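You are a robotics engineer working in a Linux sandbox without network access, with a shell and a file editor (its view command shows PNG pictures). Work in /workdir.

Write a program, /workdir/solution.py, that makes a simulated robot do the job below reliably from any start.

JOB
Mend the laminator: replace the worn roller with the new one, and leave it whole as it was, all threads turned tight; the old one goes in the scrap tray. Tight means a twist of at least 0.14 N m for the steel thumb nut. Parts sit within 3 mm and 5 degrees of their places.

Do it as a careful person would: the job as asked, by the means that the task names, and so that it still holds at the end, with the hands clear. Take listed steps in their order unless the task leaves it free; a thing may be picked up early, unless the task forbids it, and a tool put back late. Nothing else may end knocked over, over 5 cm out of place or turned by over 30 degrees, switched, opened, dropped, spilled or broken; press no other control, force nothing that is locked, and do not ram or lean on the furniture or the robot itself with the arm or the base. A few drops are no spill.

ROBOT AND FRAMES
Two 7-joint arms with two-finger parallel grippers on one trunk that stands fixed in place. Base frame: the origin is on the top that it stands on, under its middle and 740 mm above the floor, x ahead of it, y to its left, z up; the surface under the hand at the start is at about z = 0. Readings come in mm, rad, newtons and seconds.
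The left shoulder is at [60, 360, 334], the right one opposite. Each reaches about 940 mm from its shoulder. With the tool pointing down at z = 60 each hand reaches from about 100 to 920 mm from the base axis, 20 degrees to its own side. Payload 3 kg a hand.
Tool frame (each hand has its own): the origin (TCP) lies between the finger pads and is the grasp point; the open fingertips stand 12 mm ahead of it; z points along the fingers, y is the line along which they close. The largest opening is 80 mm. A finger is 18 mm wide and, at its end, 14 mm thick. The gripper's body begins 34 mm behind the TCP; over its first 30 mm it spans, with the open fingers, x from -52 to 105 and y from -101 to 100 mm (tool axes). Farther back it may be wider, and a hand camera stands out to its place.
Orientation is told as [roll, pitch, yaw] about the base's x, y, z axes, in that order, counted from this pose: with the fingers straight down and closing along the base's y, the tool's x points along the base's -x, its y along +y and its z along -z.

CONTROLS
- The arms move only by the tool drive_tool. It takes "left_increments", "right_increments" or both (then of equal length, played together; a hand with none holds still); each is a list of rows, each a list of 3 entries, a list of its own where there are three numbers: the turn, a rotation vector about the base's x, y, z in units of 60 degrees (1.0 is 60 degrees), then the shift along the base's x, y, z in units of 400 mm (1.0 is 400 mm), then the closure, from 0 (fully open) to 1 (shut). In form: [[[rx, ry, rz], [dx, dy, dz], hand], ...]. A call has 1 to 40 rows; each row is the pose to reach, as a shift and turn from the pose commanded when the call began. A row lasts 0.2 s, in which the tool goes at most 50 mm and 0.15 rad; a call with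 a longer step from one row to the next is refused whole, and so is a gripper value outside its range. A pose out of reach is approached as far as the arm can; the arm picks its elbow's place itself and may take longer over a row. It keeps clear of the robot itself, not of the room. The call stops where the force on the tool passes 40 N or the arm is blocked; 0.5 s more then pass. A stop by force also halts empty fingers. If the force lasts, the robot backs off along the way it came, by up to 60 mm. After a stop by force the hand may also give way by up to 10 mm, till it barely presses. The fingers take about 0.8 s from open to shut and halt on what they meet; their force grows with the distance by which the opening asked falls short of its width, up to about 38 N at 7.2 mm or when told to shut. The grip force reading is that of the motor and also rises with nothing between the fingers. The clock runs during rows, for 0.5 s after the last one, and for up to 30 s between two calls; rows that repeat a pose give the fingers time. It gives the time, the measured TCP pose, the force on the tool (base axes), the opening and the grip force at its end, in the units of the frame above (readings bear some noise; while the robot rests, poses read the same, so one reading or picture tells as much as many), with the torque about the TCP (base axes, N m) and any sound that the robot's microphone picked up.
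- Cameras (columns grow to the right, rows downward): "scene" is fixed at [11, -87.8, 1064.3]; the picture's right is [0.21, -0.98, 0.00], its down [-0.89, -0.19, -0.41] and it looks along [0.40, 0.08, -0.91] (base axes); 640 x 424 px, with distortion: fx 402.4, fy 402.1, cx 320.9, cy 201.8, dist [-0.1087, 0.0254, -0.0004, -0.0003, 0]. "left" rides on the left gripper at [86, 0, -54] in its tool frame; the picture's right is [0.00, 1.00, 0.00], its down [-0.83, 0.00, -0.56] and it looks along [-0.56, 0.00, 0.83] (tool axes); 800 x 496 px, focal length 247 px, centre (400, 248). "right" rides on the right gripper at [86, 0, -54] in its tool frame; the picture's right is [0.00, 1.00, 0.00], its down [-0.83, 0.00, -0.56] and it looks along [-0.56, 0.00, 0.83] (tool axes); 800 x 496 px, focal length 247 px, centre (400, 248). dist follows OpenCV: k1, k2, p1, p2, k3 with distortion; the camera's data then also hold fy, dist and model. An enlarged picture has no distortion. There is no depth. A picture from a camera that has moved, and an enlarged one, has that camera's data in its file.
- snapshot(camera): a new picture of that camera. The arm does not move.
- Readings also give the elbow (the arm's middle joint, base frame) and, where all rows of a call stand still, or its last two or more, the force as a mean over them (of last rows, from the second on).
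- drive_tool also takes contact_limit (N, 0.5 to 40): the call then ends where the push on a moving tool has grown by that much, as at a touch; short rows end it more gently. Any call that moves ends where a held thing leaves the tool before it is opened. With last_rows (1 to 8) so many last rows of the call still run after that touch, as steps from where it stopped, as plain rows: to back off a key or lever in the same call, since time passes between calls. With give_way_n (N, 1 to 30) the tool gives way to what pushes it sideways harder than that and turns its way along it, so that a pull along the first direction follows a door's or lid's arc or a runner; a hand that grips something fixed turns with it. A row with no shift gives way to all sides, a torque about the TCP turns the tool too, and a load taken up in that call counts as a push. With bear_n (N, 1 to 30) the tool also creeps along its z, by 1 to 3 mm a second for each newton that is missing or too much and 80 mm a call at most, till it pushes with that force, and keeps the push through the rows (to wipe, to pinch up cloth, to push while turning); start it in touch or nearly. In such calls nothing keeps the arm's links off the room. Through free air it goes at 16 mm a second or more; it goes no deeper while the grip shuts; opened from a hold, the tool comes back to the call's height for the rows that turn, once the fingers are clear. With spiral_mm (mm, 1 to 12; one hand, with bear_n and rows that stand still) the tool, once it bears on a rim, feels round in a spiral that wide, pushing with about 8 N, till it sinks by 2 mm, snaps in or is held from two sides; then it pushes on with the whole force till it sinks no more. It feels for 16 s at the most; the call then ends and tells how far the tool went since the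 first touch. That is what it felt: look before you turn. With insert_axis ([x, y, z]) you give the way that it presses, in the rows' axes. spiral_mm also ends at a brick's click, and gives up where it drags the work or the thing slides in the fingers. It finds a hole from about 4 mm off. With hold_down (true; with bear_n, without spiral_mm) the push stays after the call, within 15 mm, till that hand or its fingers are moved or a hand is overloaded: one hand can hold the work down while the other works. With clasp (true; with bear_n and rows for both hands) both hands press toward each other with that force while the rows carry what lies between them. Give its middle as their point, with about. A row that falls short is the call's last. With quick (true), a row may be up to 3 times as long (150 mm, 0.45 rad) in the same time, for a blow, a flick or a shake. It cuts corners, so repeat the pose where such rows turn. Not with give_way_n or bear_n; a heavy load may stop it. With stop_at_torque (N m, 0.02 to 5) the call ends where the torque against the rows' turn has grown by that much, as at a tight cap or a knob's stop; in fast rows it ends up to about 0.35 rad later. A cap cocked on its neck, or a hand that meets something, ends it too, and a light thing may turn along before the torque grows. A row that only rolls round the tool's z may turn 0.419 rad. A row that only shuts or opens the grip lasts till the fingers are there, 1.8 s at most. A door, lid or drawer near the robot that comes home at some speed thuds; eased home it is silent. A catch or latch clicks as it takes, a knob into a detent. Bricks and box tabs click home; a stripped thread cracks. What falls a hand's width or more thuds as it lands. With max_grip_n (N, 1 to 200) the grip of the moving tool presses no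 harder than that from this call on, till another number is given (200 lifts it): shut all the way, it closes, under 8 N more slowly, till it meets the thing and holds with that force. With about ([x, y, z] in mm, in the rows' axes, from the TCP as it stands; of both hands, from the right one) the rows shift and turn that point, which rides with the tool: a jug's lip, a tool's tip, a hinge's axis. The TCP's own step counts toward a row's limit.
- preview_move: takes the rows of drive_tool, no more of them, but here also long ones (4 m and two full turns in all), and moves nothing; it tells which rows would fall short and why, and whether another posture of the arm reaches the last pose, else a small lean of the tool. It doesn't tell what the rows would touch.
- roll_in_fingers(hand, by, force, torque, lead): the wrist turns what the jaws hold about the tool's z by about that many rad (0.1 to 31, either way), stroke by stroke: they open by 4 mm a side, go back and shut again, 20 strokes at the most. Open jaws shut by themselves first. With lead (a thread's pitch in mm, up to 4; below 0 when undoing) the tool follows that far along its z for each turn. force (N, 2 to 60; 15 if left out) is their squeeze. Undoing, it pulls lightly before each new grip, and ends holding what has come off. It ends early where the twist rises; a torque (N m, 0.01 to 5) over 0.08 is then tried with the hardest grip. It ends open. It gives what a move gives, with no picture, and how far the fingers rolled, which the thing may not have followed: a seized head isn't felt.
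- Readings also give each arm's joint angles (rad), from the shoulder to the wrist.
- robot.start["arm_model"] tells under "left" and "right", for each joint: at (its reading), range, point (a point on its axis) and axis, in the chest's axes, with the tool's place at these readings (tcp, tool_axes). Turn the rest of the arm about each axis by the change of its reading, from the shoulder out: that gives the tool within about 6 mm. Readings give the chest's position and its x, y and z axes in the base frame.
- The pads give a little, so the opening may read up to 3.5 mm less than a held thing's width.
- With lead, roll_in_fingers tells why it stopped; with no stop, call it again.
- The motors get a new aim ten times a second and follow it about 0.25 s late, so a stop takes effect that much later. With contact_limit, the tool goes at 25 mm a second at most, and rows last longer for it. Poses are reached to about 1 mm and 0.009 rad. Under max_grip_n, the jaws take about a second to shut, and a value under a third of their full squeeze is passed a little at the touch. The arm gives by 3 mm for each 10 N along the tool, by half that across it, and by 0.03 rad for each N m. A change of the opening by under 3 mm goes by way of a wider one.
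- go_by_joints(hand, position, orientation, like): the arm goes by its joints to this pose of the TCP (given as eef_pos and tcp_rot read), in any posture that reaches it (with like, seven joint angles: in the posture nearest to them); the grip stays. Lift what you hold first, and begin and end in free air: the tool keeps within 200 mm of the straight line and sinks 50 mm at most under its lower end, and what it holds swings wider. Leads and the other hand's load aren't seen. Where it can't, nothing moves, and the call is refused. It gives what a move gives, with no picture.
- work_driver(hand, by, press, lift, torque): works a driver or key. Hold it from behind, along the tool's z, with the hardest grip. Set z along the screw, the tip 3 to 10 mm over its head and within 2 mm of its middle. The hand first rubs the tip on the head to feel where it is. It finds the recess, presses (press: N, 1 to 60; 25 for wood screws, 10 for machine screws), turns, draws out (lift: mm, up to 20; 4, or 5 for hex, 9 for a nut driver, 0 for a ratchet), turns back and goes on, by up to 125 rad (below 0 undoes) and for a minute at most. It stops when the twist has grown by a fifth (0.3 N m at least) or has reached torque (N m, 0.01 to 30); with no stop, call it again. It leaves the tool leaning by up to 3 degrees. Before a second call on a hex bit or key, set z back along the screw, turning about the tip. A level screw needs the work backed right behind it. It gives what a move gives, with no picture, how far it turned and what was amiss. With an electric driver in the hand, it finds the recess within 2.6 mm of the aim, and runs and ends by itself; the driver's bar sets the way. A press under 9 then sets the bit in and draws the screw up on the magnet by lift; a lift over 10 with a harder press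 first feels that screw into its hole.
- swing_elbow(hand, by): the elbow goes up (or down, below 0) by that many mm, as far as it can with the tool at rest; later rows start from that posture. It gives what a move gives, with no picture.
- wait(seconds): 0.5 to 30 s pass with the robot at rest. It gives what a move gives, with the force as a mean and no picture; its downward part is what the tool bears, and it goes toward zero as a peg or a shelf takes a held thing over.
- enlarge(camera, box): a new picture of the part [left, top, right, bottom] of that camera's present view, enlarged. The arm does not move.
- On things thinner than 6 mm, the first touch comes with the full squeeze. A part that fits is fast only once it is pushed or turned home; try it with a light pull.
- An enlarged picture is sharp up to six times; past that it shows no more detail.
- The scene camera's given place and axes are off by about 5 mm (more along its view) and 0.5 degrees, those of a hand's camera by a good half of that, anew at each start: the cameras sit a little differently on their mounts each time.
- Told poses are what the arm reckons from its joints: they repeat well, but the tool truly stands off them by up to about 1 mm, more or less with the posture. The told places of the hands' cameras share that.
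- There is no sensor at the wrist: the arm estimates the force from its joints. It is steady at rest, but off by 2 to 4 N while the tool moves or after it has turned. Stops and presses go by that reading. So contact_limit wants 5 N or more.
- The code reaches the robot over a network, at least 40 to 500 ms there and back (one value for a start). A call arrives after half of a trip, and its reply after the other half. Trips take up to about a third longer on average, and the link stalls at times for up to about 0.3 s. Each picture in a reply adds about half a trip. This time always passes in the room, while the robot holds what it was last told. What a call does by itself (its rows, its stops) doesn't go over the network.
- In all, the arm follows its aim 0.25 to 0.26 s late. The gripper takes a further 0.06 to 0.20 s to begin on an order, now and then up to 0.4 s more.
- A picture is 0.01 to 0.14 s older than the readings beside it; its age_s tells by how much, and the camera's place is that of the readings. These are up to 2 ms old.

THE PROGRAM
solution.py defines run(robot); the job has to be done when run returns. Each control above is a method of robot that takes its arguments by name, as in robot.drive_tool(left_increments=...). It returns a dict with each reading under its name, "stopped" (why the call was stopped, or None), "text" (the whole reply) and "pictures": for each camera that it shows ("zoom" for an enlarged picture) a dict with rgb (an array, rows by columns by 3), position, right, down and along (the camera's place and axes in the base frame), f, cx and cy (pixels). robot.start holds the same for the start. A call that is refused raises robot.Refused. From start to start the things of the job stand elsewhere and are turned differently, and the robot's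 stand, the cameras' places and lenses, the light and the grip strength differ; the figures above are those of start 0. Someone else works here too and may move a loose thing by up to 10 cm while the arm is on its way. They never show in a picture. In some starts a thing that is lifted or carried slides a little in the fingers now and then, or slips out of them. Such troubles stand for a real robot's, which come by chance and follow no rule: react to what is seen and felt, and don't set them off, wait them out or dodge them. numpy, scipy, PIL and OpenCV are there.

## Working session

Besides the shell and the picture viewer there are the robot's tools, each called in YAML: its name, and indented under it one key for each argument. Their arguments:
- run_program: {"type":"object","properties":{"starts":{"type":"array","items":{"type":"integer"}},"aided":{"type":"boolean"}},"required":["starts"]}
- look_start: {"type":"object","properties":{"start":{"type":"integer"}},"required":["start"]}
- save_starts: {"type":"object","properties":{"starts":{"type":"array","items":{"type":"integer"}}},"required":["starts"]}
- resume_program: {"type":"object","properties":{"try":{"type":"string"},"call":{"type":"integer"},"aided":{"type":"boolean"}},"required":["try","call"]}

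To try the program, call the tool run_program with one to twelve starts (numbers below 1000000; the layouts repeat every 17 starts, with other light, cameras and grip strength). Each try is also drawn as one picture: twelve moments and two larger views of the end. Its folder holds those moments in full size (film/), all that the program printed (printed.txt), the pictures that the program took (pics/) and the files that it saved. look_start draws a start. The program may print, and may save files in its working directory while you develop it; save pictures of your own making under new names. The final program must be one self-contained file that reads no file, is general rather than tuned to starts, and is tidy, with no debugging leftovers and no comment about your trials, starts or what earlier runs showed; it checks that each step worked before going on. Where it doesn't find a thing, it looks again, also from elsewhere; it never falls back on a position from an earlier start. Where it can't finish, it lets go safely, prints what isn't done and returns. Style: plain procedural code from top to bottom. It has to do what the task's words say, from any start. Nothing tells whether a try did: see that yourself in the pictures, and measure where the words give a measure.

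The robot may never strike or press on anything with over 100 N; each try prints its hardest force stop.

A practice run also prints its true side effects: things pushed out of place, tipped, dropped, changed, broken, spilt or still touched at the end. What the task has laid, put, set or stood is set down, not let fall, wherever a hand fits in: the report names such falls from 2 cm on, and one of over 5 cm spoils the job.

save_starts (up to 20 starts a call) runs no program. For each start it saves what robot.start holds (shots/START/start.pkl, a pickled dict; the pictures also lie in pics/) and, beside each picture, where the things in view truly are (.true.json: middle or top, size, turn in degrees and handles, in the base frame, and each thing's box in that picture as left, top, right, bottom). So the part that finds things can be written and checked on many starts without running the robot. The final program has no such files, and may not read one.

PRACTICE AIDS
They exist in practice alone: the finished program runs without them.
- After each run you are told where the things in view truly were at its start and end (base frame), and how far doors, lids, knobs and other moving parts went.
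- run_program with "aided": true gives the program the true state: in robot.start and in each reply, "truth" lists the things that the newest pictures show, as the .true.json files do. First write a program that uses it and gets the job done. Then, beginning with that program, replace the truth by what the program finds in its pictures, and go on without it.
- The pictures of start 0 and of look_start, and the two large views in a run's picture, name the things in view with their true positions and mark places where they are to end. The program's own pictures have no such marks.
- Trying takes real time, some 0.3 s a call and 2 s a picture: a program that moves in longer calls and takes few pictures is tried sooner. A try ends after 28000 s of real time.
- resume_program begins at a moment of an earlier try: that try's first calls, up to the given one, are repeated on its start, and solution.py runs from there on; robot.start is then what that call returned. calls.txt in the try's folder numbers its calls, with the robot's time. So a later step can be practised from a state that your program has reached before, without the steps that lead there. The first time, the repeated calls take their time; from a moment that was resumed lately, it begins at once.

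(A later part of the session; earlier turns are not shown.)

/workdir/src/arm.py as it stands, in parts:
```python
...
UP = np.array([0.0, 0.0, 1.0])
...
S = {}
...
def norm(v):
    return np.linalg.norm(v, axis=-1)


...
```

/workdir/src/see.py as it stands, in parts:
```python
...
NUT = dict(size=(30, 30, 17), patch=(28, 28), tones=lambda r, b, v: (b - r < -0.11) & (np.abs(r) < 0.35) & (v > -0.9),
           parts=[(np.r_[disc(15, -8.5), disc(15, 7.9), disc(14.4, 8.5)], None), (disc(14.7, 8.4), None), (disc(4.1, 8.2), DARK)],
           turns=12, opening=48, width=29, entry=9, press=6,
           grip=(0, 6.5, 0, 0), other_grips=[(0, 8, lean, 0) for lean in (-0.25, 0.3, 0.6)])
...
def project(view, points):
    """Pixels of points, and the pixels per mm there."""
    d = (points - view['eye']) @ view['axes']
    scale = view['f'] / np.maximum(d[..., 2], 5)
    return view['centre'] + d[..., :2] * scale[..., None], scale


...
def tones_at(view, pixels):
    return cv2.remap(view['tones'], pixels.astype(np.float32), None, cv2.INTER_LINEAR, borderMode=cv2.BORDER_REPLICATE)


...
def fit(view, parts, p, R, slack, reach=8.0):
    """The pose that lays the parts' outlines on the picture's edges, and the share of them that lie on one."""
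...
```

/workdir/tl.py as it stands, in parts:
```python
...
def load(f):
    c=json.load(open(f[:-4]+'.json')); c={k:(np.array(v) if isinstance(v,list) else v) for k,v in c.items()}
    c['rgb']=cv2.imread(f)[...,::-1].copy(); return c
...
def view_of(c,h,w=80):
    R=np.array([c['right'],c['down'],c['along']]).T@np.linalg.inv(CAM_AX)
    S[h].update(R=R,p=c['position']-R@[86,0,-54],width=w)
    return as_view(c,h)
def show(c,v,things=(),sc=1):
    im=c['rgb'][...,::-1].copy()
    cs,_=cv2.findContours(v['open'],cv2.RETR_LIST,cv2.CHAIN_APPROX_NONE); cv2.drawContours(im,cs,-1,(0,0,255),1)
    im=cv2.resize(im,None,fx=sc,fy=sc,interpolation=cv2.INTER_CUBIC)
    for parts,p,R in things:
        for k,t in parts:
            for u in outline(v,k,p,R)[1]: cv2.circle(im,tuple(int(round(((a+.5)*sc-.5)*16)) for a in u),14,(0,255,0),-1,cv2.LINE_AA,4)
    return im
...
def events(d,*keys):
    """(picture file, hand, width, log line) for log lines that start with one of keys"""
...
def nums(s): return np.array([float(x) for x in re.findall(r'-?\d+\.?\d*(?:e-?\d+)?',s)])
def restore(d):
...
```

```bash
cd /workdir && for s in 0 26 28; do echo == $s; grep -n -E "^(in hand|feel|on stud|roll|TROUBLE|STEP|twist|SOUND|seated)" runs/024_start$s/log.txt | cut -c1-330 | head -70; done
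```

```text
== 0
57:STEP first nut bench [0.29 0.35] [0. 0.] left
64:on stud support 0.95 [0.43 0.14 0.88] [-0.42 -0.07  6.4 ] |T steel  [319, 18, 117] y-90.0 t0 z[108.0, 125.0]; steel  [319, -178, 117] y-90.0 t0 z[108.0, 125.0]
66:roll left [319.   18.4 126.5] 45.8 -13.806 None 164.6
68:on stud support 0.98 [ 0.63 -0.    3.18] [ 0.58 -0.07 10.  ] |T steel  [319, 18, 120] y-35.0 t0 z[111.0, 128.0]; steel  [319, -178, 117] y-90.0 t0 z[108.0, 125.0]
70:roll left [318.9  18.1 129.2] 44.9 -15.708 None 241.4
72:on stud support 0.96 [-0.11 -0.66  6.66] [ 0.48 -0.37 12.7 ] |T steel  [319, 18, 123] y145.0 t0 z[114.0, 131.0]; steel  [319, -178, 117] y-90.0 t0 z[108.0, 125.0]
74:roll left [319.5  19.3 136.5] 28.8 -12.566 it has come off its thread and is still held 303.0
80:in hand first nut support 0.90 [459.06  89.05  72.76] moved [-10.96   0.84   7.62] [-0.73 -6.58 -0.14] |T steel  [447, 88, 80] y105.0 t0 z[71.0, 88.0]; steel  [319, -178, 117] y-90.0 t0 z[108.0, 125.0]
96:STEP second nut bench [0.13 9.78] [0. 0.] left
103:on stud support 0.94 [-0.56  0.68  0.51] [ 0.19 -0.28  6.4 ] |T steel  [437, 88, 9] y106.0 t0 z[0.0, 17.0]; steel  [319, -178, 117] y-90.0 t0 z[108.0, 125.0]
105:roll left [ 319.3 -177.4  126.1] 45.8 -14.678 None 413.7
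107:on stud support 0.96 [-0.99 -0.93  3.99] [-0.31  0.12  9.6 ] |T steel  [437, 88, 9] y106.0 t0 z[0.0, 17.0]; steel  [319, -178, 120] y16.0 t0 z[111.0, 128.0]
109:roll left [ 318.9 -177.7  130.2] 44.9 -15.708 None 489.4
111:on stud support 0.96 [-0.62 -0.01  6.35] [-0.71 -0.18 13.7 ] |T steel  [437, 88, 9] y106.0 t0 z[0.0, 17.0]; steel  [319, -178, 123] y-164.0 t0 z[114.0, 131.0]
113:roll left [ 319.1 -177.7  137. ] 28.8 -12.566 it has come off its thread and is still held 550.3
119:in hand second nut support 0.86 [ 185.31 -143.76   79.89] moved [-1.07  0.09  0.32] [-0.51 -1.15 -0.32] |T steel  [437, 88, 9] y106.0 t0 z[0.0, 17.0]; steel  [185, -144, 80] y135.0 t0 z[71.0, 88.0]
137:STEP bar bench [0.44 3.04] [0. 0.] left
150:in hand bar support 1.00 [512.91 224.26  78.52] moved [-0.5  -0.08  0.56] [-0.6   0.49  0.1 ] |T pressu [513, 224, 79] y-1.0 t0 z[72.0, 86.0]
168:STEP worn roller tray [0.6  1.29] [5.12 0.33] right
181:in hand worn roller support 0.81 [226.62 177.39  94.08] moved [0.23 0.4  1.37] [-1.26 -0.1  -0.04] |T worn r [227, 177, 95] y-111.0 t0 z[75.0, 114.0]
201:STEP new roller seat [3.69 6.21] [0.6  1.29] left
219:in hand new roller support 0.83 [319.51 -79.69 169.24] moved [-0.58  0.    2.51] [ 0.11  0.48 -0.06] |T roller [319, -79, 171] y90.0 t0 z[152.0, 190.0]
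222:feel new roller [-0.17 -0.89 -2.06] [-1.04  0.63  1.62] 33.4 [] stopped in row 5 (left hand): it sank and bears again, or is held from two sides; the commanded pose is now the measured one 700.0
227:seated? new roller support 0.81 [-0.08 -1.41 -2.05] [ 1.61  2.42 -0.2 ] |T roller [319, -80, 75] y90.0 t0 z[56.0, 94.0]
239:STEP bar seat [0.49 4.04] [0.44 3.04] left
255:in hand bar support 1.00 [318.88 -79.76 165.78] moved [0.24 0.42 0.94] [-0.38  0.66 -0.04] |T pressu [318, -80, 167] y-90.0 t0 z[160.0, 174.0]
258:feel bar [ 0.63  0.69 -0.92] [ 0.05 -1.66  5.14] 25.9 [] None 758.2
263:seated? bar support 0.92 [0.4  0.69 0.5 ] [-0.63 -0.66 -0.65] |T pressu [319, -79, 101] y-91.0 t0 z[94.0, 108.0]
273:STEP first nut seat [0.53 0.42] [0.29 0.35] right
289:in hand first nut support 0.89 [330.82  24.52 159.78] moved [-13.67  -0.14   7.2 ] [-0.45 -4.91 -0.19] |T steel  [319, 19, 167] y137.0 t0 z[159.0, 176.0]; steel  [183, -145, 9] y134.0 t0 z[0.0, 17.0]
292:feel first nut [ -6.44  -0.78 -15.55] [-1.61 -2.51  4.61] 28.6 [] stopped in row 5 (right hand): it sank and bears again, or is held from two sides; the commanded pose is now the measured one 804.3
295:on stud support 0.16 [-0.99 -1.73  3.34] [-17.53  -6.7    6.9 ] |T steel  [235, 7, 17] y85.0 t106 z[-6.0, 40.0]; steel  [183, -145, 9] y134.0 t0 z[0.0, 17.0]
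297:TROUBLE the first nut is not on its stud |T roller [319, -81, 75] y90.0 t0 z[56.0, 94.0]; pressu [319, -79, 101] y-91.0 t0 z[94.0, 108.0]; steel  [238, 20, 15] y99.0 t90 z[-1.0, 31.0]; steel  [183, -145, 9] y134.0 t0 z[0.0, 17.0]; worn r [228, 178, 23] y-111.0 t0 z[4.0, 42.0]; scrap [226, 176, 4] y-113.0 tNone zNone; scrap  
308:STEP first nut seat [0.29 0.35] [0.29 0.35] left
315:on stud support 0.14 [ 0.07  0.87 -0.51] [0.18 0.03 6.5 ] |T steel  [237, 21, 15] y-81.0 t90 z[0.0, 31.0]; steel  [183, -145, 9] y134.0 t0 z[0.0, 17.0]
317:TROUBLE the first nut is not on its stud |T roller [319, -81, 75] y90.0 t0 z[56.0, 94.0]; pressu [319, -79, 101] y-91.0 t0 z[94.0, 108.0]; steel  [237, 21, 15] y-81.0 t90 z[0.0, 31.0]; steel  [183, -145, 9] y134.0 t0 z[0.0, 17.0]; worn r [228, 178, 23] y-111.0 t0 z[4.0, 42.0]; scrap [226, 176, 4] y-113.0 tNone zNone; scrap  
328:STEP first nut seat [0.29 0.35] [0.29 0.35] left
335:on stud support 0.15 [ 0.43  0.93 -0.3 ] [-0.02 -0.67  6.3 ] |T steel  [237, 21, 15] y-81.0 t90 z[0.0, 31.0]; steel  [183, -145, 9] y134.0 t0 z[0.0, 17.0]
337:TROUBLE the first nut is not on its stud |T roller [319, -81, 75] y90.0 t0 z[56.0, 94.0]; pressu [319, -79, 101] y-91.0 t0 z[94.0, 108.0]; steel  [237, 21, 15] y-81.0 t90 z[0.0, 31.0]; steel  [183, -145, 9] y134.0 t0 z[0.0, 17.0]; worn r [228, 178, 23] y-111.0 t0 z[4.0, 42.0]; scrap [226, 176, 4] y-113.0 tNone zNone; scrap  
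348:STEP first nut seat [0.29 0.35] [0.29 0.35] left
355:on stud support 0.14 [0.62 1.04 0.27] [ 0.38 -0.67  6.4 ] |T steel  [237, 21, 15] y-81.0 t90 z[0.0, 31.0]; steel  [183, -145, 9] y134.0 t0 z[0.0, 17.0]
357:TROUBLE the first nut is not on its stud |T roller [319, -81, 75] y90.0 t0 z[56.0, 94.0]; pressu [319, -79, 101] y-91.0 t0 z[94.0, 108.0]; steel  [237, 21, 15] y-81.0 t90 z[0.0, 31.0]; steel  [183, -145, 9] y134.0 t0 z[0.0, 17.0]; worn r [228, 178, 23] y-111.0 t0 z[4.0, 42.0]; scrap [226, 176, 4] y-113.0 tNone zNone; scrap  
368:STEP first nut seat [0.29 0.35] [0.29 0.35] left
375:on stud support 0.16 [ 1.14 -0.91  5.21] [-0.02  0.13  6.4 ] |T steel  [237, 21, 15] y-81.0 t90 z[0.0, 31.0]; steel  [183, -145, 9] y134.0 t0 z[0.0, 17.0]
377:TROUBLE the first nut is not on its stud |T roller [319, -81, 75] y90.0 t0 z[56.0, 94.0]; pressu [319, -79, 101] y-91.0 t0 z[94.0, 108.0]; steel  [237, 21, 15] y-81.0 t90 z[0.0, 31.0]; steel  [183, -145, 9] y134.0 t0 z[0.0, 17.0]; worn r [228, 178, 23] y-111.0 t0 z[4.0, 42.0]; scrap [226, 176, 4] y-113.0 tNone zNone; scrap  
388:STEP first nut seat [0.29 0.35] [0.29 0.35] left
395:on stud support 0.16 [ 0.08  0.65 -0.36] [-0.22  0.23  6.9 ] |T steel  [237, 21, 15] y-81.0 t90 z[0.0, 31.0]; steel  [183, -145, 9] y134.0 t0 z[0.0, 17.0]
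397:TROUBLE the first nut is not on its stud |T roller [319, -81, 75] y90.0 t0 z[56.0, 94.0]; pressu [319, -79, 101] y-91.0 t0 z[94.0, 108.0]; steel  [237, 21, 15] y-81.0 t90 z[0.0, 31.0]; steel  [183, -145, 9] y134.0 t0 z[0.0, 17.0]; worn r [228, 178, 23] y-111.0 t0 z[4.0, 42.0]; scrap [226, 176, 4] y-113.0 tNone zNone; scrap  
== 26
58:STEP first nut bench [0.15 2.44] [0. 0.] left
65:on stud support 0.94 [-0.7   1.04  1.  ] [ 0.26 -0.19  6.4 ] |T steel  [319, -132, 117] y-90.0 t0 z[108.0, 125.0]; steel  [319, -328, 117] y-90.0 t0 z[108.0, 125.0]
67:roll left [ 319.1 -132.3  126.4] 45.8 -14.329 None 188.9
69:on stud support 0.97 [-0.16 -0.15  3.24] [ 0.26 -0.29  9.9 ] |T steel  [319, -132, 120] y-4.0 t0 z[111.0, 128.0]; steel  [319, -328, 117] y-90.0 t0 z[108.0, 125.0]
71:roll left [ 319.  -132.1  129.7] 44.8 -15.708 None 267.4
73:on stud support 0.96 [-0.45 -1.01  6.69] [ 0.16 -0.09 13.2 ] |T steel  [319, -132, 123] y175.0 t0 z[114.0, 131.0]; steel  [319, -328, 117] y-90.0 t0 z[108.0, 125.0]
75:roll left [ 319.3 -131.7  137. ] 28.8 -12.566 it has come off its thread and is still held 330.0
81:in hand first nut support 0.85 [413.82 -23.63  80.5 ] moved [1.97 0.3  0.51] [0.15 0.36 0.  ] |T steel  [416, -24, 79] y105.0 t0 z[70.0, 87.0]; steel  [319, -328, 117] y-90.0 t0 z[108.0, 125.0]
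98:STEP second nut bench [1.29  inf] [0. 0.] left
105:on stud support 0.96 [-0.13  1.28  0.9 ] [-0.37  0.11  6.9 ] |T steel  [418, -24, 9] y105.0 t0 z[0.0, 17.0]; steel  [319, -328, 117] y-90.0 t0 z[108.0, 125.0]
107:roll left [ 318.4 -328.3  127.3] 45.8 -14.329 None 450.6
109:on stud support 0.94 [-1.12 -0.68  3.94] [-0.67 -0.29 10.8 ] |T steel  [418, -24, 9] y105.0 t0 z[0.0, 17.0]; steel  [319, -328, 120] y-5.0 t0 z[111.0, 128.0]
111:roll left [ 318.8 -328.   129.9] 44.8 -15.708 None 527.7
113:on stud support 0.93 [-0.8  -0.11  6.45] [-0.27  0.01 13.4 ] |T steel  [418, -24, 9] y105.0 t0 z[0.0, 17.0]; steel  [319, -328, 123] y176.0 t0 z[114.0, 131.0]
115:roll left [ 319.1 -327.8  131.2] 44.4 -10.367 it turns too hard, or the strokes slip, at about 0.54 N m 604.8
117:on stud support 0.94 [1.25 1.49 8.68] [ 0.03  0.21 14.7 ] |T steel  [418, -24, 9] y105.0 t0 z[0.0, 17.0]; steel  [319, -328, 124] y-6.0 t0 z[116.0, 133.0]
119:roll left [ 318.2 -328.7  138.2] 45.6 -12.409 None 670.2
121:on stud support 0.93 [-1.12 -0.9   8.44] [-0.87 -0.69 21.7 ] |T steel  [418, -24, 9] y105.0 t0 z[0.0, 17.0]; steel  [319, -328, 124] y-2.0 t0 z[116.0, 133.0]
123:roll left [ 320.1 -326.9  135.4] 44.8 -12.584 None 742.7
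125:on stud support 0.96 [-0.85 -0.58  8.38] [ 1.03  1.11 18.9 ] |T steel  [418, -24, 9] y105.0 t0 z[0.0, 17.0]; steel  [319, -328, 124] y-2.0 t0 z[116.0, 133.0]
127:roll left [ 318.8 -328.5  135.6] 44.8 -12.584 None 816.5
129:on stud support 0.97 [-1.19 -0.65  8.6 ] [-0.27 -0.49 19.1 ] |T steel  [418, -24, 9] y105.0 t0 z[0.0, 17.0]; steel  [319, -328, 124] y-2.0 t0 z[116.0, 133.0]
131:roll left [ 318.2 -328.9  137.9] 44.8 -12.584 None 888.4
133:on stud support 0.95 [-0.95 -0.69  8.4 ] [-0.87 -0.89 21.4 ] |T steel  [418, -24, 9] y105.0 t0 z[0.0, 17.0]; steel  [319, -328, 124] y-2.0 t0 z[116.0, 133.0]
135:roll left [ 320.2 -326.7  136.3] 44.8 -12.584 None 959.5
137:TROUBLE the second nut does not follow the turning |T roller [228, -471, 19] y140.0 t0 z[0.0, 38.0]; pressu [319, -230, 101] y-90.0 t0 z[94.0, 108.0]; steel  [418, -24, 9] y105.0 t0 z[0.0, 17.0]; steel  [319, -328, 124] y-2.0 t0 z[116.0, 133.0]; worn r [319, -230, 75] y-90.0 t0 z[56.0, 94.0]; scrap [240, 42, 4] y-79.0 tNone 
148:STEP second nut bench [1.29  inf] [0. 0.] left
156:on stud support 0.90 [0.81 0.12 8.05] [-0.47  0.41  6.8 ] |T steel  [418, -24, 9] y105.0 t0 z[0.0, 17.0]; steel  [319, -328, 124] y-2.0 t0 z[116.0, 133.0]
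158:roll left [ 318.7 -327.8  132.5] 46.2 -5.969 None 1061.8
160:on stud support 0.89 [-0.06  0.11  7.57] [-0.37  0.21 16.  ] |T steel  [418, -24, 9] y105.0 t0 z[0.0, 17.0]; steel  [319, -328, 124] y85.0 t0 z[116.0, 133.0]
162:roll left [ 319.5 -327.8  137. ] 29.2 -4.712 it has come off its thread and is still held 1075.6
168:in hand second nut support 0.94 [ 457.91 -133.63   73.87] moved [-12.08  -0.13   7.19] [  0.97 -10.05   0.25] |T steel  [418, -24, 9] y105.0 t0 z[0.0, 17.0]; steel  [448, -128, 81] y-80.0 t0 z[72.0, 89.0]
185:STEP bar bench [0.19  inf] [0. 0.] left
197:in hand bar support 0.97 [439.95 168.18  78.58] moved [-0.24  0.11  0.31] [ 0.15 -0.22  0.14] |T pressu [440, 168, 79] y-120.0 t0 z[71.0, 86.0]
201:TROUBLE the left hand fell short: stopped in row 8 (left hand): the held thing left the tool; the commanded pose is now the measured one |T roller [228, -471, 19] y140.0 t0 z[0.0, 38.0]; pressu [440, 168, 7] y-120.0 t0 z[0.0, 14.0]; steel  [418, -24, 9] y105.0 t0 z[0.0, 17.0]; steel  [439, -122, 9] y-77.0 t0 z[0.0, 17.0]; wo
222:STEP worn roller tray [ 0.56 18.79] [0.78 0.5 ] left
237:in hand worn roller support 0.86 [241.2   40.24  93.16] moved [-1.    0.74  1.52] [-1.12  2.37 -0.07] |T worn r [241, 40, 94] y-79.0 t3 z[71.0, 117.0]
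257:STEP new roller seat [  inf 11.71] [ 0.56 18.79] right
277:in hand new roller support 0.87 [360.22 248.45  90.77] moved [ 0.19 -0.15  0.64] [-0.59 -1.38  0.57] |T roller [358, 248, 92] y30.0 t0 z[72.0, 111.0]
299:STEP new roller seat [5.46 1.1 ] [ 0.56 18.79] left
317:in hand new roller support 0.80 [ 319.2  -229.87  170.02] moved [0.21 0.39 0.72] [ 0.21 -0.11 -0.03] |T roller [319, -230, 171] y-90.0 t0 z[152.0, 190.0]
320:feel new roller [ 0.36  0.24 -0.38] [ 2.75 -0.01  2.16] 33.4 [] stopped in row 5 (left hand): it sank and bears again, or is held from two sides; the commanded pose is now the measured one 1347.9
325:seated? new roller support 0.85 [-0.24 -0.22 -0.9 ] [1.29 1.59 0.07] |T roller [319, -230, 75] y-90.0 t0 z[56.0, 94.0]
336:STEP bar seat [0.67 0.81] [0.19  inf] left
351:in hand bar support 0.95 [ 319.86 -230.11  165.44] moved [-0.53  0.49  0.03] [0.32 0.14 0.26] |T pressu [319, -230, 166] y-90.0 t0 z[159.0, 173.0]
354:feel bar [-0.    0.86 -0.3 ] [-1.16  0.38  4.87] 25.6 [] stopped in row 5 (left hand): it sank and bears again, or is held from two sides; the commanded pose is now the measured one 1409.7
359:seated? bar support 0.95 [-0.31  0.92  0.84] [ 0.64 -0.42  0.14] |T pressu [319, -229, 101] y-90.0 t0 z[94.0, 108.0]
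370:STEP first nut seat [0.4  0.47] [0.15 2.44] left
385:in hand first nut support 0.86 [ 307.73 -125.05  171.58] moved [12.78  0.9  -3.48] [ 1.18  5.64 -0.55] |T steel  [318, -132, 163] y75.0 t0 z[155.0, 172.0]; steel  [439, -122, 9] y-77.0 t0 z[0.0, 17.0]
388:feel first nut [ 5.22 -2.48 -1.04] [0.15 0.13 5.85] 28.6 [] stopped in row 5 (left hand): it sank and bears again, or is held from two sides; the commanded pose is now the measured one 1464.5
391:on stud support 0.23 [ 0.77 -0.88  6.56] [15.56 -9.69 10.4 ] |T steel  [394, -141, 9] y105.0 t180 z[0.0, 17.0]; steel  [439, -122, 9] y-77.0 t0 z[0.0, 17.0]
393:TROUBLE the first nut is not on its stud |T roller [319, -230, 75] y-90.0 t0 z[56.0, 94.0]; pressu [319, -229, 101] y-90.0 t0 z[94.0, 108.0]; steel  [394, -141, 9] y105.0 t180 z[0.0, 17.0]; steel  [439, -122, 9] y-77.0 t0 z[0.0, 17.0]; worn r [240, 40, 23] y-79.0 t0 z[4.0, 42.0]; scrap [240, 42, 4] y-79.0 tNone zNone; scrap 
404:STEP first nut seat [0.15 2.44] [0.15 2.44] left
412:on stud support 0.25 [-1.38 -1.75  1.4 ] [0.56 0.21 5.9 ] |T steel  [394, -141, 9] y105.0 t180 z[0.0, 17.0]; steel  [439, -122, 9] y-77.0 t0 z[0.0, 17.0]
414:TROUBLE the first nut is not on its stud |T roller [319, -230, 75] y-90.0 t0 z[56.0, 94.0]; pressu [319, -229, 101] y-90.0 t0 z[94.0, 108.0]; steel  [394, -141, 9] y105.0 t180 z[0.0, 17.0]; steel  [439, -122, 9] y-77.0 t0 z[0.0, 17.0]; worn r [240, 40, 23] y-79.0 t0 z[4.0, 42.0]; scrap [240, 42, 4] y-79.0 tNone zNone; scrap 
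425:STEP first nut seat [0.15 2.44] [0.15 2.44] left
432:on stud support 0.25 [0.16 0.   5.67] [-0.04  0.21  7.2 ] |T steel  [394, -141, 9] y105.0 t180 z[0.0, 17.0]; steel  [439, -122, 9] y-77.0 t0 z[0.0, 17.0]
434:TROUBLE the first nut is not on its stud |T roller [319, -230, 75] y-90.0 t0 z[56.0, 94.0]; pressu [319, -229, 101] y-90.0 t0 z[94.0, 108.0]; steel  [394, -141, 9] y105.0 t180 z[0.0, 17.0]; steel  [439, -122, 9] y-77.0 t0 z[0.0, 17.0]; worn r [240, 40, 23] y-79.0 t0 z[4.0, 42.0]; scrap [240, 42, 4] y-79.0 tNone zNone; scrap 
445:STEP first nut seat [0.15 2.44] [0.15 2.44] left
453:on stud support 0.24 [-0.62 -0.56 11.36] [-0.04 -0.39  6.5 ] |T steel  [394, -141, 9] y105.0 t180 z[0.0, 17.0]; steel  [439, -122, 9] y-77.0 t0 z[0.0, 17.0]
455:TROUBLE the first nut is not on its stud |T roller [319, -230, 75] y-90.0 t0 z[56.0, 94.0]; pressu [319, -229, 101] y-90.0 t0 z[94.0, 108.0]; steel  [394, -141, 9] y105.0 t180 z[0.0, 17.0]; steel  [439, -122, 9] y-77.0 t0 z[0.0, 17.0]; worn r [240, 40, 23] y-79.0 t0 z[4.0, 42.0]; scrap [240, 42, 4] y-79.0 tNone zNone; scrap 
466:STEP first nut seat [0.15 2.44] [0.15 2.44] left
474:on stud support 0.24 [0.16 0.54 5.68] [ 0.16 -0.39  5.6 ] |T steel  [394, -141, 9] y105.0 t180 z[0.0, 17.0]; steel  [439, -122, 9] y-77.0 t0 z[0.0, 17.0]
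476:TROUBLE the first nut is not on its stud |T roller [319, -230, 75] y-90.0 t0 z[56.0, 94.0]; pressu [319, -229, 101] y-90.0 t0 z[94.0, 108.0]; steel  [394, -141, 9] y105.0 t180 z[0.0, 17.0]; steel  [439, -122, 9] y-77.0 t0 z[0.0, 17.0]; worn r [240, 40, 23] y-79.0 t0 z[4.0, 42.0]; scrap [240, 42, 4] y-79.0 tNone zNone; scrap 
487:STEP first nut seat [0.15 2.44] [0.15 2.44] left
494:on stud support 0.24 [-0.7  -0.43  0.75] [ 0.46 -0.49  6.5 ] |T steel  [394, -141, 9] y105.0 t180 z[0.0, 17.0]; steel  [439, -122, 9] y-77.0 t0 z[0.0, 17.0]
496:TROUBLE the first nut is not on its stud |T roller [319, -230, 75] y-90.0 t0 z[56.0, 94.0]; pressu [319, -229, 101] y-90.0 t0 z[94.0, 108.0]; steel  [394, -141, 9] y105.0 t180 z[0.0, 17.0]; steel  [439, -122, 9] y-77.0 t0 z[0.0, 17.0]; worn r [240, 40, 23] y-79.0 t0 z[4.0, 42.0]; scrap [240, 42, 4] y-79.0 tNone zNone; scrap 
== 28
55:STEP first nut bench [0.28 0.37] [0. 0.] left
62:on stud support 0.97 [-0.11 -0.13  0.39] [-0.09  0.53  6.1 ] |T steel  [319, -32, 117] y-90.0 t0 z[108.0, 125.0]; steel  [319, -228, 117] y-90.0 t0 z[108.0, 125.0]
64:roll left [319.  -32.  126.3] 45.8 -13.456 None 160.3
66:on stud support 0.97 [ 0.31 -0.39  2.93] [0.31 0.03 9.8 ] |T steel  [319, -32, 119] y-55.0 t0 z[111.0, 128.0]; steel  [319, -228, 117] y-90.0 t0 z[108.0, 125.0]
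68:roll left [319.1 -32.1 128.7] 44.8 -15.533 None 237.3
70:on stud support 0.96 [ 0.11 -0.63  6.29] [ 0.41 -0.07 12.2 ] |T steel  [319, -32, 123] y115.0 t0 z[114.0, 131.0]; steel  [319, -228, 117] y-90.0 t0 z[108.0, 125.0]
72:roll left [318.4 -32.1 136.8] 28.8 -12.566 it has come off its thread and is still held 297.9
78:in hand first nut support 0.82 [445.56  40.24  72.18] moved [-13.58  -0.08   8.35] [-0.94 -9.86 -0.52] |T steel  [432, 40, 80] y74.0 t0 z[71.0, 88.0]; steel  [319, -228, 117] y-90.0 t0 z[108.0, 125.0]
94:STEP second nut bench [0.11  inf] [0. 0.] left
101:on stud support 0.96 [0.04 0.15 0.53] [ 0.28 -0.67  6.4 ] |T steel  [421, 41, 9] y74.0 t0 z[0.0, 17.0]; steel  [319, -228, 117] y-90.0 t0 z[108.0, 125.0]
103:roll left [ 319.2 -227.6  126.4] 45.8 -15.202 None 411.3
105:on stud support 0.97 [-0.64 -0.95  4.06] [0.18 0.43 9.9 ] |T steel  [421, 41, 9] y74.0 t0 z[0.0, 17.0]; steel  [319, -228, 120] y45.0 t0 z[111.0, 128.0]
107:roll left [ 319.1 -228.2  130.4] 44.8 -15.708 None 486.1
109:on stud support 0.97 [-0.6  -0.84  7.01] [ 0.08 -0.17 13.9 ] |T steel  [421, 41, 9] y74.0 t0 z[0.0, 17.0]; steel  [319, -228, 123] y-135.0 t0 z[114.0, 131.0]
111:roll left [ 318.7 -227.9  137.3] 28.8 -9.425 it has come off its thread and is still held 532.4
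117:in hand second nut support 0.95 [446.52 162.45  72.53] moved [-13.02  -0.18   7.47] [-0.43 -4.24 -0.08] |T steel  [421, 41, 9] y74.0 t0 z[0.0, 17.0]; steel  [441, 152, 79] y45.0 t0 z[71.0, 88.0]
134:STEP bar bench [0.31 3.21] [0. 0.] left
146:in hand bar support 1.00 [464.64 263.58  77.82] moved [-0.3  -0.13  0.7 ] [-0.68  0.65  0.06] |T pressu [464, 264, 79] y0.0 t0 z[72.0, 86.0]
164:STEP worn roller tray [0.54 2.49] [7.   0.36] right
177:in hand worn roller support 0.80 [247.94 155.24  93.93] moved [-0.45  0.27  0.92] [-0.11 -0.44  0.09] |T worn r [249, 155, 94] y-55.0 t0 z[75.0, 114.0]
197:STEP new roller seat [inf inf] [0.54 2.49] left
215:in hand new roller support 0.70 [512.42 376.5   87.02] moved [-0.83 -0.39  3.18] [ 0.58  1.25 -0.18] |T roller [511, 376, 90] y-180.0 t0 z[71.0, 110.0]
234:STEP new roller seat [0.51  inf] [0.54 2.49] left
250:in hand new roller support 0.79 [ 318.47 -129.97  168.98] moved [0.05 0.64 2.14] [-0.34  0.27 -0.07] |T roller [318, -130, 170] y90.0 t0 z[151.0, 190.0]
253:feel new roller [ 0.77  0.42 -2.42] [1.72 0.02 4.19] 33.4 [] None 742.9
258:seated? new roller support 0.83 [-0.   -0.19 -0.84] [0.28 1.57 0.02] |T roller [319, -130, 75] y90.0 t0 z[56.0, 94.0]
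269:STEP bar seat [0.71 4.52] [0.31 3.21] left
285:in hand bar support 1.00 [ 318.85 -130.25  166.19] moved [-0.52 -0.21  0.7 ] [-0.37  0.66 -0.02] |T pressu [319, -130, 167] y-90.0 t0 z[160.0, 174.0]
288:feel bar [-0.27 -0.7  -2.1 ] [ 0.91 -0.21  3.77] 26.0 [] None 802.1
293:seated? bar support 0.94 [-0.05 -0.47  1.11] [ 0.98 -0.76  0.45] |T pressu [319, -131, 101] y-89.0 t0 z[94.0, 108.0]
304:STEP first nut seat [0.49 0.38] [0.28 0.37] right
319:in hand first nut support 0.93 [316.62 -19.74 160.79] moved [-12.14   0.81   6.69] [ 0.15 -5.54  0.15] |T steel  [317, -32, 168] y75.0 t0 z[159.0, 176.0]; steel  [435, 143, 9] y44.0 t0 z[0.0, 17.0]
322:feel first nut [ -0.23  -7.87 -14.93] [ 0.11 -2.08  3.3 ] 28.8 [] stopped in row 5 (right hand): it sank and bears again, or is held from two sides; the commanded pose is now the measured one 851.7
325:on stud support 0.51 [-0.3  -1.69 -0.21] [  0.66 -18.62   6.6 ] |T steel  [318, -51, 117] y77.0 t0 z[108.0, 125.0]; steel  [435, 143, 9] y44.0 t0 z[0.0, 17.0]
327:roll right [319.  -31.9 123.7] 14.4 2.513 it turns too hard, or the strokes slip, at about 0.21 N m 880.4
328:roll right [319.1 -32.  124. ] 7.4 3.054 the force on the tool passed its limit at 40 N (the readings are from after the stop); the commanded pose is now the measured one 902.1
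329:roll right [318.8 -32.  125.2] 14.4 9.32 the twist at the wrist rose to the torque asked for 952.9
332:twist -0.15 -0.07 [318.8 -31.9 125.2]
335:TROUBLE the nut stands a twist of only -0.07 N m |T roller [319, -130, 75] y90.0 t0 z[56.0, 94.0]; pressu [319, -131, 101] y-89.0 t0 z[94.0, 108.0]; steel  [306, -70, 117] y100.0 t0 z[108.0, 125.0]; steel  [435, 143, 9] y44.0 t0 z[0.0, 17.0]; worn r [249, 154, 23] y-55.0 t0 z[4.0, 42.0]; scrap [250, 155, 4] y-54.0 tNone zNon
345:STEP first nut seat [0.28 0.37] [0.28 0.37] left
352:on stud support 0.42 [ 0.53 -0.33 10.19] [-0.69  0.63  6.5 ] |T steel  [306, -70, 117] y100.0 t0 z[108.0, 125.0]; steel  [435, 143, 9] y44.0 t0 z[0.0, 17.0]
354:TROUBLE the first nut is not on its stud |T roller [319, -130, 75] y90.0 t0 z[56.0, 94.0]; pressu [319, -131, 101] y-89.0 t0 z[94.0, 108.0]; steel  [306, -70, 117] y100.0 t0 z[108.0, 125.0]; steel  [435, 143, 9] y44.0 t0 z[0.0, 17.0]; worn r [249, 154, 23] y-55.0 t0 z[4.0, 42.0]; scrap [250, 155, 4] y-54.0 tNone zNone; scrap
365:STEP first nut seat [0.28 0.37] [0.28 0.37] left
372:on stud support 0.41 [ 2.05 -1.03 -2.9 ] [0.21 0.83 6.4 ] |T steel  [306, -70, 117] y100.0 t0 z[108.0, 125.0]; steel  [435, 143, 9] y44.0 t0 z[0.0, 17.0]
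374:TROUBLE the first nut is not on its stud |T roller [319, -130, 75] y90.0 t0 z[56.0, 94.0]; pressu [319, -131, 101] y-89.0 t0 z[94.0, 108.0]; steel  [306, -70, 117] y100.0 t0 z[108.0, 125.0]; steel  [435, 143, 9] y44.0 t0 z[0.0, 17.0]; worn r [249, 154, 23] y-55.0 t0 z[4.0, 42.0]; scrap [250, 155, 4] y-54.0 tNone zNone; scrap
386:STEP first nut seat [0.28 0.37] [0.28 0.37] left
393:on stud support 0.42 [ 1.9  -1.3  -2.56] [-0.59 -0.27  6.4 ] |T steel  [306, -70, 117] y100.0 t0 z[108.0, 125.0]; steel  [435, 143, 9] y44.0 t0 z[0.0, 17.0]
395:TROUBLE the first nut is not on its stud |T roller [319, -130, 75] y90.0 t0 z[56.0, 94.0]; pressu [319, -131, 101] y-89.0 t0 z[94.0, 108.0]; steel  [306, -70, 117] y100.0 t0 z[108.0, 125.0]; steel  [435, 143, 9] y44.0 t0 z[0.0, 17.0]; worn r [249, 154, 23] y-55.0 t0 z[4.0, 42.0]; scrap [250, 155, 4] y-54.0 tNone zNone; scrap
407:STEP first nut seat [0.28 0.37] [0.28 0.37] left
414:on stud support 0.41 [-1.61 -1.4  -3.46] [-0.19  0.33  6.9 ] |T steel  [306, -70, 117] y100.0 t0 z[108.0, 125.0]; steel  [435, 143, 9] y44.0 t0 z[0.0, 17.0]
416:TROUBLE the first nut is not on its stud |T roller [319, -130, 75] y90.0 t0 z[56.0, 94.0]; pressu [319, -131, 101] y-89.0 t0 z[94.0, 108.0]; steel  [306, -70, 117] y100.0 t0 z[108.0, 125.0]; steel  [435, 143, 9] y44.0 t0 z[0.0, 17.0]; worn r [249, 154, 23] y-55.0 t0 z[4.0, 42.0]; scrap [250, 155, 4] y-54.0 tNone zNone; scrap
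427:STEP first nut seat [0.28 0.37] [0.28 0.37] left
434:on stud support 0.44 [-2.13 -0.96 -3.12] [0.11 0.53 6.4 ] |T steel  [306, -70, 117] y100.0 t0 z[108.0, 125.0]; steel  [435, 143, 9] y44.0 t0 z[0.0, 17.0]
436:TROUBLE the first nut is not on its stud |T roller [319, -130, 75] y90.0 t0 z[56.0, 94.0]; pressu [319, -131, 101] y-89.0 t0 z[94.0, 108.0]; steel  [306, -70, 117] y100.0 t0 z[108.0, 125.0]; steel  [435, 143, 9] y44.0 t0 z[0.0, 17.0]; worn r [249, 154, 23] y-55.0 t0 z[4.0, 42.0]; scrap [250, 155, 4] y-54.0 tNone zNone; scrap
```

```bash
cd /workdir && cat mont.py lay.py | head -60; ls runs/024_start0 runs/024_start0/pics | head -30; cat runs/024_start0/printed.txt
```

```text
import sys,cv2,numpy as np,glob
# usage: mont.py out cols scale rot files...
out,cols,scale,rot=sys.argv[1],int(sys.argv[2]),float(sys.argv[3]),int(sys.argv[4])
ims=[]
for f in sys.argv[5:]:
    im=cv2.imread(f)
    if rot: im=im[::-1,::-1].copy()
    im=cv2.resize(im,None,fx=scale,fy=scale,interpolation=cv2.INTER_AREA if scale<1 else cv2.INTER_CUBIC)
    cv2.putText(im,'/'.join(f.split('/')[-3:])[-32:],(4,14),0,0.45,(0,255,255),1)
    ims.append(im)
H=max(i.shape[0] for i in ims);W=max(i.shape[1] for i in ims)
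rows=(len(ims)+cols-1)//cols
M=np.zeros((rows*H,cols*W,3),np.uint8)
for k,i in enumerate(ims): M[k//cols*H:k//cols*H+i.shape[0],k%cols*W:k%cols*W+i.shape[1]]=i
cv2.imwrite(out,M)
LAY = [{'roller': ([291.0, -353.0, 19.0], -47.0), 'pressure bar': ([319.0, -80.0, 101.0], -90.0), 'scrap': ([226.0, 176.0, 4.0], -113.0), 'leaflet': ([637.0, -111.0, 133.0], -98.0)}, {'roller': ([152.0, 13.0, 19.0], 87.0), 'pressure bar': ([319.0, 70.0, 101.0], -90.0), 'scrap': ([233.0, 291.0, 4.0], -119.0), 'leaflet': ([608.0, 91.0, 133.0], -107.0)}, {'roller': ([162.0, -67.0, 19.0], 85.0), 'pressure bar': ([319.0, -30.0, 101.0], -90.0), 'scrap': ([249.0, 176.0, 4.0], 16.0), 'leaflet': ([549.0, 42.0, 133.0], -90.0)}, {'roller': ([305.0, -397.0, 19.0], 162.0), 'pressure bar': ([319.0, -130.0, 101.0], -90.0), 'scrap': ([198.0, 149.0, 4.0], -56.0), 'leaflet': ([607.0, -126.0, 133.0], -108.0)}, {'roller': ([113.0, -184.0, 19.0], -59.0), 'pressure bar': ([269.0, -180.0, 101.0], -90.0), 'scrap': ([159.0, 122.0, 4.0], -91.0), 'leaflet': ([479.0, -152.0, 133.0], -76.0)}, {'roller': ([324.0, -496.0, 19.0], 79.0), 'pressure bar': ([319.0, -130.0, 101.0], -90.0), 'scrap': ([228.0, 185.0, 4.0], -123.0), 'leaflet': ([557.0, -131.0, 133.0], -94.0)}, {'roller': ([449.0, -271.0, 19.0], -38.0), 'pressure bar': ([319.0, 20.0, 101.0], -90.0), 'scrap': ([314.0, 338.0, 4.0], -81.0), 'leaflet': ([583.0, 58.0, 133.0], -107.0)}, {'roller': ([434.0, -286.0, 19.0], 51.0), 'pressure bar': ([319.0, -30.0, 101.0], -90.0), 'scrap': ([261.0, 275.0, 4.0], -78.0), 'leaflet': ([526.0, 80.0, 133.0], -100.0)}, {'roller': ([422.0, -224.0, 19.0], -130.0), 'pressure bar': ([319.0, 70.0, 101.0], -90.0), 'scrap': ([261.0, 347.0, 4.0], -93.0), 'leaflet': ([524.0, 178.0, 133.0], -98.0)}, {'roller': ([228.0, -471.0, 19.0], 140.0), 'pressure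 bar': ([319.0, -230.0, 101.0], -90.0), 'scrap': ([240.0, 42.0, 4.0], -79.0), 'leaflet': ([633.0, -337.0, 133.0], -91.0)}, {'roller': ([295.0, -401.0, 19.0], -83.0), 'pressure bar': ([319.0, -130.0, 101.0], -90.0), 'scrap': ([403.0, 151.0, 4.0], -90.0), 'leaflet': ([588.0, -259.0, 133.0], -78.0)}, {'roller': ([197.0, -73.0, 19.0], 106.0), 'pressure bar': ([319.0, -130.0, 101.0], -90.0), 'scrap': ([250.0, 155.0, 4.0], -54.0), 'leaflet': ([620.0, -61.0, 133.0], -97.0)}, {'roller': ([212.0, -525.0, 19.0], 18.0), 'pressure bar': ([319.0, -230.0, 101.0], -90.0), 'scrap': ([213.0, -13.0, 4.0], -124.0), 'leaflet': ([602.0, -276.0, 133.0], -73.0)}, {'roller': ([382.0, -363.0, 19.0], -20.0), 'pressure bar': ([319.0, -130.0, 101.0], -90.0), 'scrap': ([219.0, 150.0, 4.0], -91.0), 'leaflet': ([537.0, -66.0, 133.0], -75.0)}, {'roller': ([298.0, -491.0, 19.0], 135.0), 'pressure bar': ([319.0, -130.0, 101.0], -90.0), 'scrap': ([184.0, 143.0, 4.0], -105.0), 'leaflet': ([536.0, -130.0, 133.0], -75.0)}, {'roller': ([341.0, -396.0, 19.0], -58.0), 'pressure bar': ([319.0, -30.0, 101.0], -90.0), 'scrap': ([268.0, 236.0, 4.0], -73.0), 'leaflet': ([551.0, 10.0, 133.0], -105.0)}, {'roller': ([340.0, -419.0, 19.0], -50.0), 'pressure bar': ([319.0, -130.0, 101.0], -90.0), 'scrap': ([175.0, 128.0, 4.0], -75.0), 'leaflet': ([623.0, -182.0, 133.0], -94.0)}]
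runs/024_start0:
calls.txt
film
film.png
log.txt
pics
printed.txt
solution.py

runs/024_start0/pics:
000_left.json
000_left.png
000_right.json
000_right.png
000_scene.json
000_scene.png
008_left.json
008_left.png
009_right.json
009_right.png
010_left.json
010_left.png
011_right.json
011_right.png
016_left.json
016_left.png
020_left.json
020_left.png
024_left.json
024_left.png
Trying again: the first nut is not on its stud
Trying again: the first nut is not on its stud
Trying again: the first nut is not on its stud
Trying again: the first nut is not on its stud
Trying again: the first nut is not on its stud
Trying again: the first nut is not on its stud
Stopped: the first nut could not be brought to the seat. Not done: first nut to the seat, second nut to the seat.
```

```bash
cd /workdir && cat > t14.py <<'E'
from tl import *
ims=[]; 
for d in sorted(glob.glob('runs/024_*')):
    restore(d)
    for f,h,w,l in events(d,'in hand first','in hand second'):
        c=load(f); v=view_of(c,h,w)
        T=[nums(x)[:3] for x in l.split('|T')[1].split(';')]
        t=min(T,key=lambda t:norm(t-S[h]['p']))
        print(d,f[-14:],h,w,(t-S[h]['p'])@S[h]['R'],l[:110], S[h]['mount'][:3])
        im=show(c,v,[(NUT['parts'],t,np.eye(3))],3)
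        u=project(v,t)[0]*3
        ims.append(im[int(u[1])-170:int(u[1])+130,int(u[0])-200:int(u[0])+200])
while len(ims)%4: ims.append(0*ims[0])
cv2.imwrite('v/a.png',np.vstack([np.hstack(ims[i:i+4]) for i in range(0,len(ims),4)]))
E
python3 t14.py
```

```text
runs/024_start0 s/083_left.png left 80 [ 0.75 -0.99  6.56] in hand first nut support 0.90 [459.06  89.05  72.76] moved [-10.96   0.84   7.62] [-0.73 -6.58 -0.14] |T stee [-1.85  2.78 -2.57]
runs/024_start0 s/119_left.png left 80 [-0.19 -0.27  6.4 ] in hand second nut support 0.86 [ 185.31 -143.76   79.89] moved [-1.07  0.09  0.32] [-0.51 -1.15 -0.32] |T ste [-1.85  2.78 -2.57]
runs/024_start0 /254_right.png right 80 [-1.33  0.36  7.85] in hand first nut support 0.89 [330.82  24.52 159.78] moved [-13.67  -0.14   7.2 ] [-0.45 -4.91 -0.19] |T stee [ 2.53 -0.62  3.67]
runs/024_start18 /090_right.png right 80 [0.09 0.24 7.93] in hand first nut support 0.89 [436.82 126.13  77.98] moved [-3.07 -0.5   2.61] [-0.69 -3.22 -0.02] |T steel   [-0.15 -0.66  1.39]
runs/024_start18 s/131_left.png left 80 [ 0.68 -0.14  5.38] in hand second nut support 0.90 [ 255.98 -165.05   72.43] moved [-15.12   0.39   7.9 ] [-0.18 -5.55 -0.05] |T  [ 0.1  -0.45  1.15]
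runs/024_start26 s/089_left.png left 80 [-0.15 -0.09  7.29] in hand first nut support 0.85 [413.82 -23.63  80.5 ] moved [1.97 0.3  0.51] [0.15 0.36 0.  ] |T steel  [416,  [ 1.69  4.19 -5.45]
runs/024_start26 s/168_left.png left 80 [-1.01 -0.2   6.33] in hand second nut support 0.94 [ 457.91 -133.63   73.87] moved [-12.08  -0.13   7.19] [  0.97 -10.05   0.25]  [ 1.69  4.19 -5.45]
runs/024_start26 s/335_left.png left 80 [-0.27 -0.66 10.09] in hand first nut support 0.86 [ 307.73 -125.05  171.58] moved [12.78  0.9  -3.48] [ 1.18  5.64 -0.55] |T stee [ 1.69  4.19 -5.45]
runs/024_start28 s/081_left.png left 80 [-0.34 -0.24  6.16] in hand first nut support 0.82 [445.56  40.24  72.18] moved [-13.58  -0.08   8.35] [-0.94 -9.86 -0.52] |T stee [0.16 4.   3.74]
runs/024_start28 s/117_left.png left 80 [-0.62 -0.5   7.05] in hand second nut support 0.95 [446.52 162.45  72.53] moved [-13.02  -0.18   7.47] [-0.43 -4.24 -0.08] |T ste [0.16 4.   3.74]
runs/024_start28 /276_right.png right 80 [ 0.71 -0.87  6.67] in hand first nut support 0.93 [316.62 -19.74 160.79] moved [-12.14   0.81   6.69] [ 0.15 -5.54  0.15] |T stee [ 1.12 -1.07 -6.84]
```

View /workdir/v/a.png

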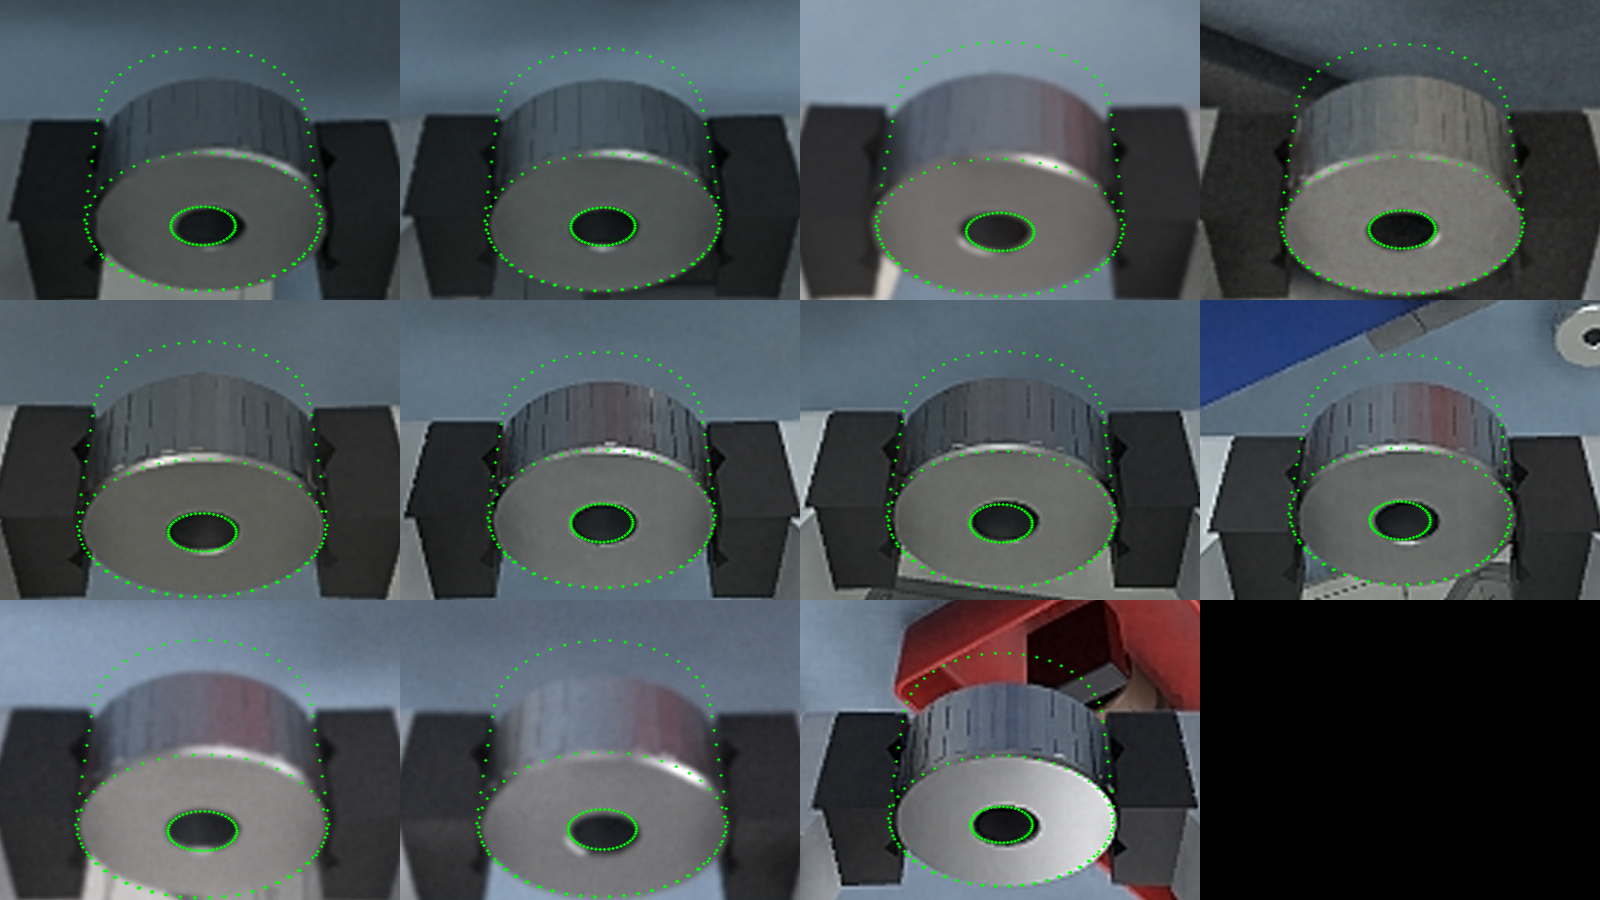

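```bash
cd /workdir && cat > t14.py <<'E'
from tl import *
data=[]
for d in sorted(glob.glob('runs/024_*'))+sorted(glob.glob('runs/023_*')):
    try: restore(d); ev=events(d,'in hand first','in hand second')
    except Exception as e: print(d,e); continue
    for f,h,w,l in ev:
        c=load(f); v=view_of(c,h,29)
        T=[nums(x)[:3] for x in l.split('|T')[1].split(';')]
        t=min(T,key=lambda t:norm(t-S[h]['p']))
        p,R=S[h]['p'],S[h]['R']
        # top disc alone, level
        q,_,s=fit(v,NUT['parts'][1:],t,np.eye(3),np.array([5,5,5,1e-4,1e-4,1e-4]),3)
        zs=np.arange(-9,2,0.1); 
        a=np.linspace(-0.6,0.6,15)
        ring=lambda z: q+15*(np.outer(np.cos(a),R[:,0])+np.outer(np.sin(a),R[:,1]))+z*UP
        con=[norm(tones_at(v,project(v,ring(z+.3))[0][None])-tones_at(v,project(v,ring(z-.3))[0][None])).mean() for z in zs]
        print(d,f[-14:],'true',(t-p)@R,'top fit',(q-p)@R,'%.2f'%s,'rim z %.1f'%zs[np.argmax(con)])
E
python3 t14.py
```

```text
runs/024_start0 s/083_left.png true [ 0.75 -0.99  6.56] top fit [ 2.17 -0.12  5.68] 1.00 rim z -2.2
runs/024_start0 s/119_left.png true [-0.19 -0.27  6.4 ] top fit [ 1.87 -0.14  5.07] 1.00 rim z -1.9
runs/024_start0 /254_right.png true [-1.33  0.36  7.85] top fit [-3.17 -0.35  9.  ] 0.97 rim z -3.6
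runs/024_start18 /090_right.png true [0.09 0.24 7.93] top fit [2.52 0.14 6.5 ] 1.00 rim z -2.4
runs/024_start18 s/131_left.png true [ 0.68 -0.14  5.38] top fit [ 2.25 -0.    4.81] 1.00 rim z -2.1
runs/024_start26 s/089_left.png true [-0.15 -0.09  7.29] top fit [2.02 0.31 5.77] 1.00 rim z -2.0
runs/024_start26 s/168_left.png true [-1.01 -0.2   6.33] top fit [4.02 0.34 3.23] 0.97 rim z -1.5
runs/024_start26 s/335_left.png true [-0.27 -0.66 10.09] top fit [2.3  0.35 8.23] 0.97 rim z -1.9
runs/024_start28 s/081_left.png true [-0.34 -0.24  6.16] top fit [-0.11 -0.2   6.4 ] 0.88 rim z -2.5
runs/024_start28 s/117_left.png true [-0.62 -0.5   7.05] top fit [-4.   -0.22  8.62] 0.96 rim z -4.1
runs/024_start28 /276_right.png true [ 0.71 -0.87  6.67] top fit [-0.13 -0.25  7.12] 1.00 rim z -3.6
runs/023_start0 s/081_left.png true [-0.52  0.05  6.75] top fit [ 2.15 -0.16  5.01] 0.99 rim z -2.0
runs/023_start0 s/112_left.png true [ 0.68 -0.19  6.49] top fit [ 1.74 -0.13  4.68] 1.00 rim z -2.2
runs/023_start18 /086_right.png true [-0.8   0.52  7.07] top fit [ 1.22 -0.    5.44] 1.00 rim z -2.6
runs/023_start18 s/119_left.png true [0.55 0.01 5.82] top fit [ 0.65 -0.03  5.09] 0.97 rim z -2.9
runs/023_start26 s/086_left.png true [ 0.47 -0.65  6.3 ] top fit [3.16 0.37 4.06] 1.00 rim z -1.8
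runs/023_start26 s/127_left.png true [-0.17  0.15 13.3 ] top fit [ 2.7   0.31 11.19] 0.99 rim z -1.9
runs/023_start28 s/077_left.png true [ 0.38 -0.43  5.58] top fit [ 1.63 -0.38  3.98] 0.91 rim z -2.2
runs/023_start28 s/110_left.png true [0.29 0.34 5.99] top fit [-3.43 -0.4   7.05] 0.88 rim z -4.4
```

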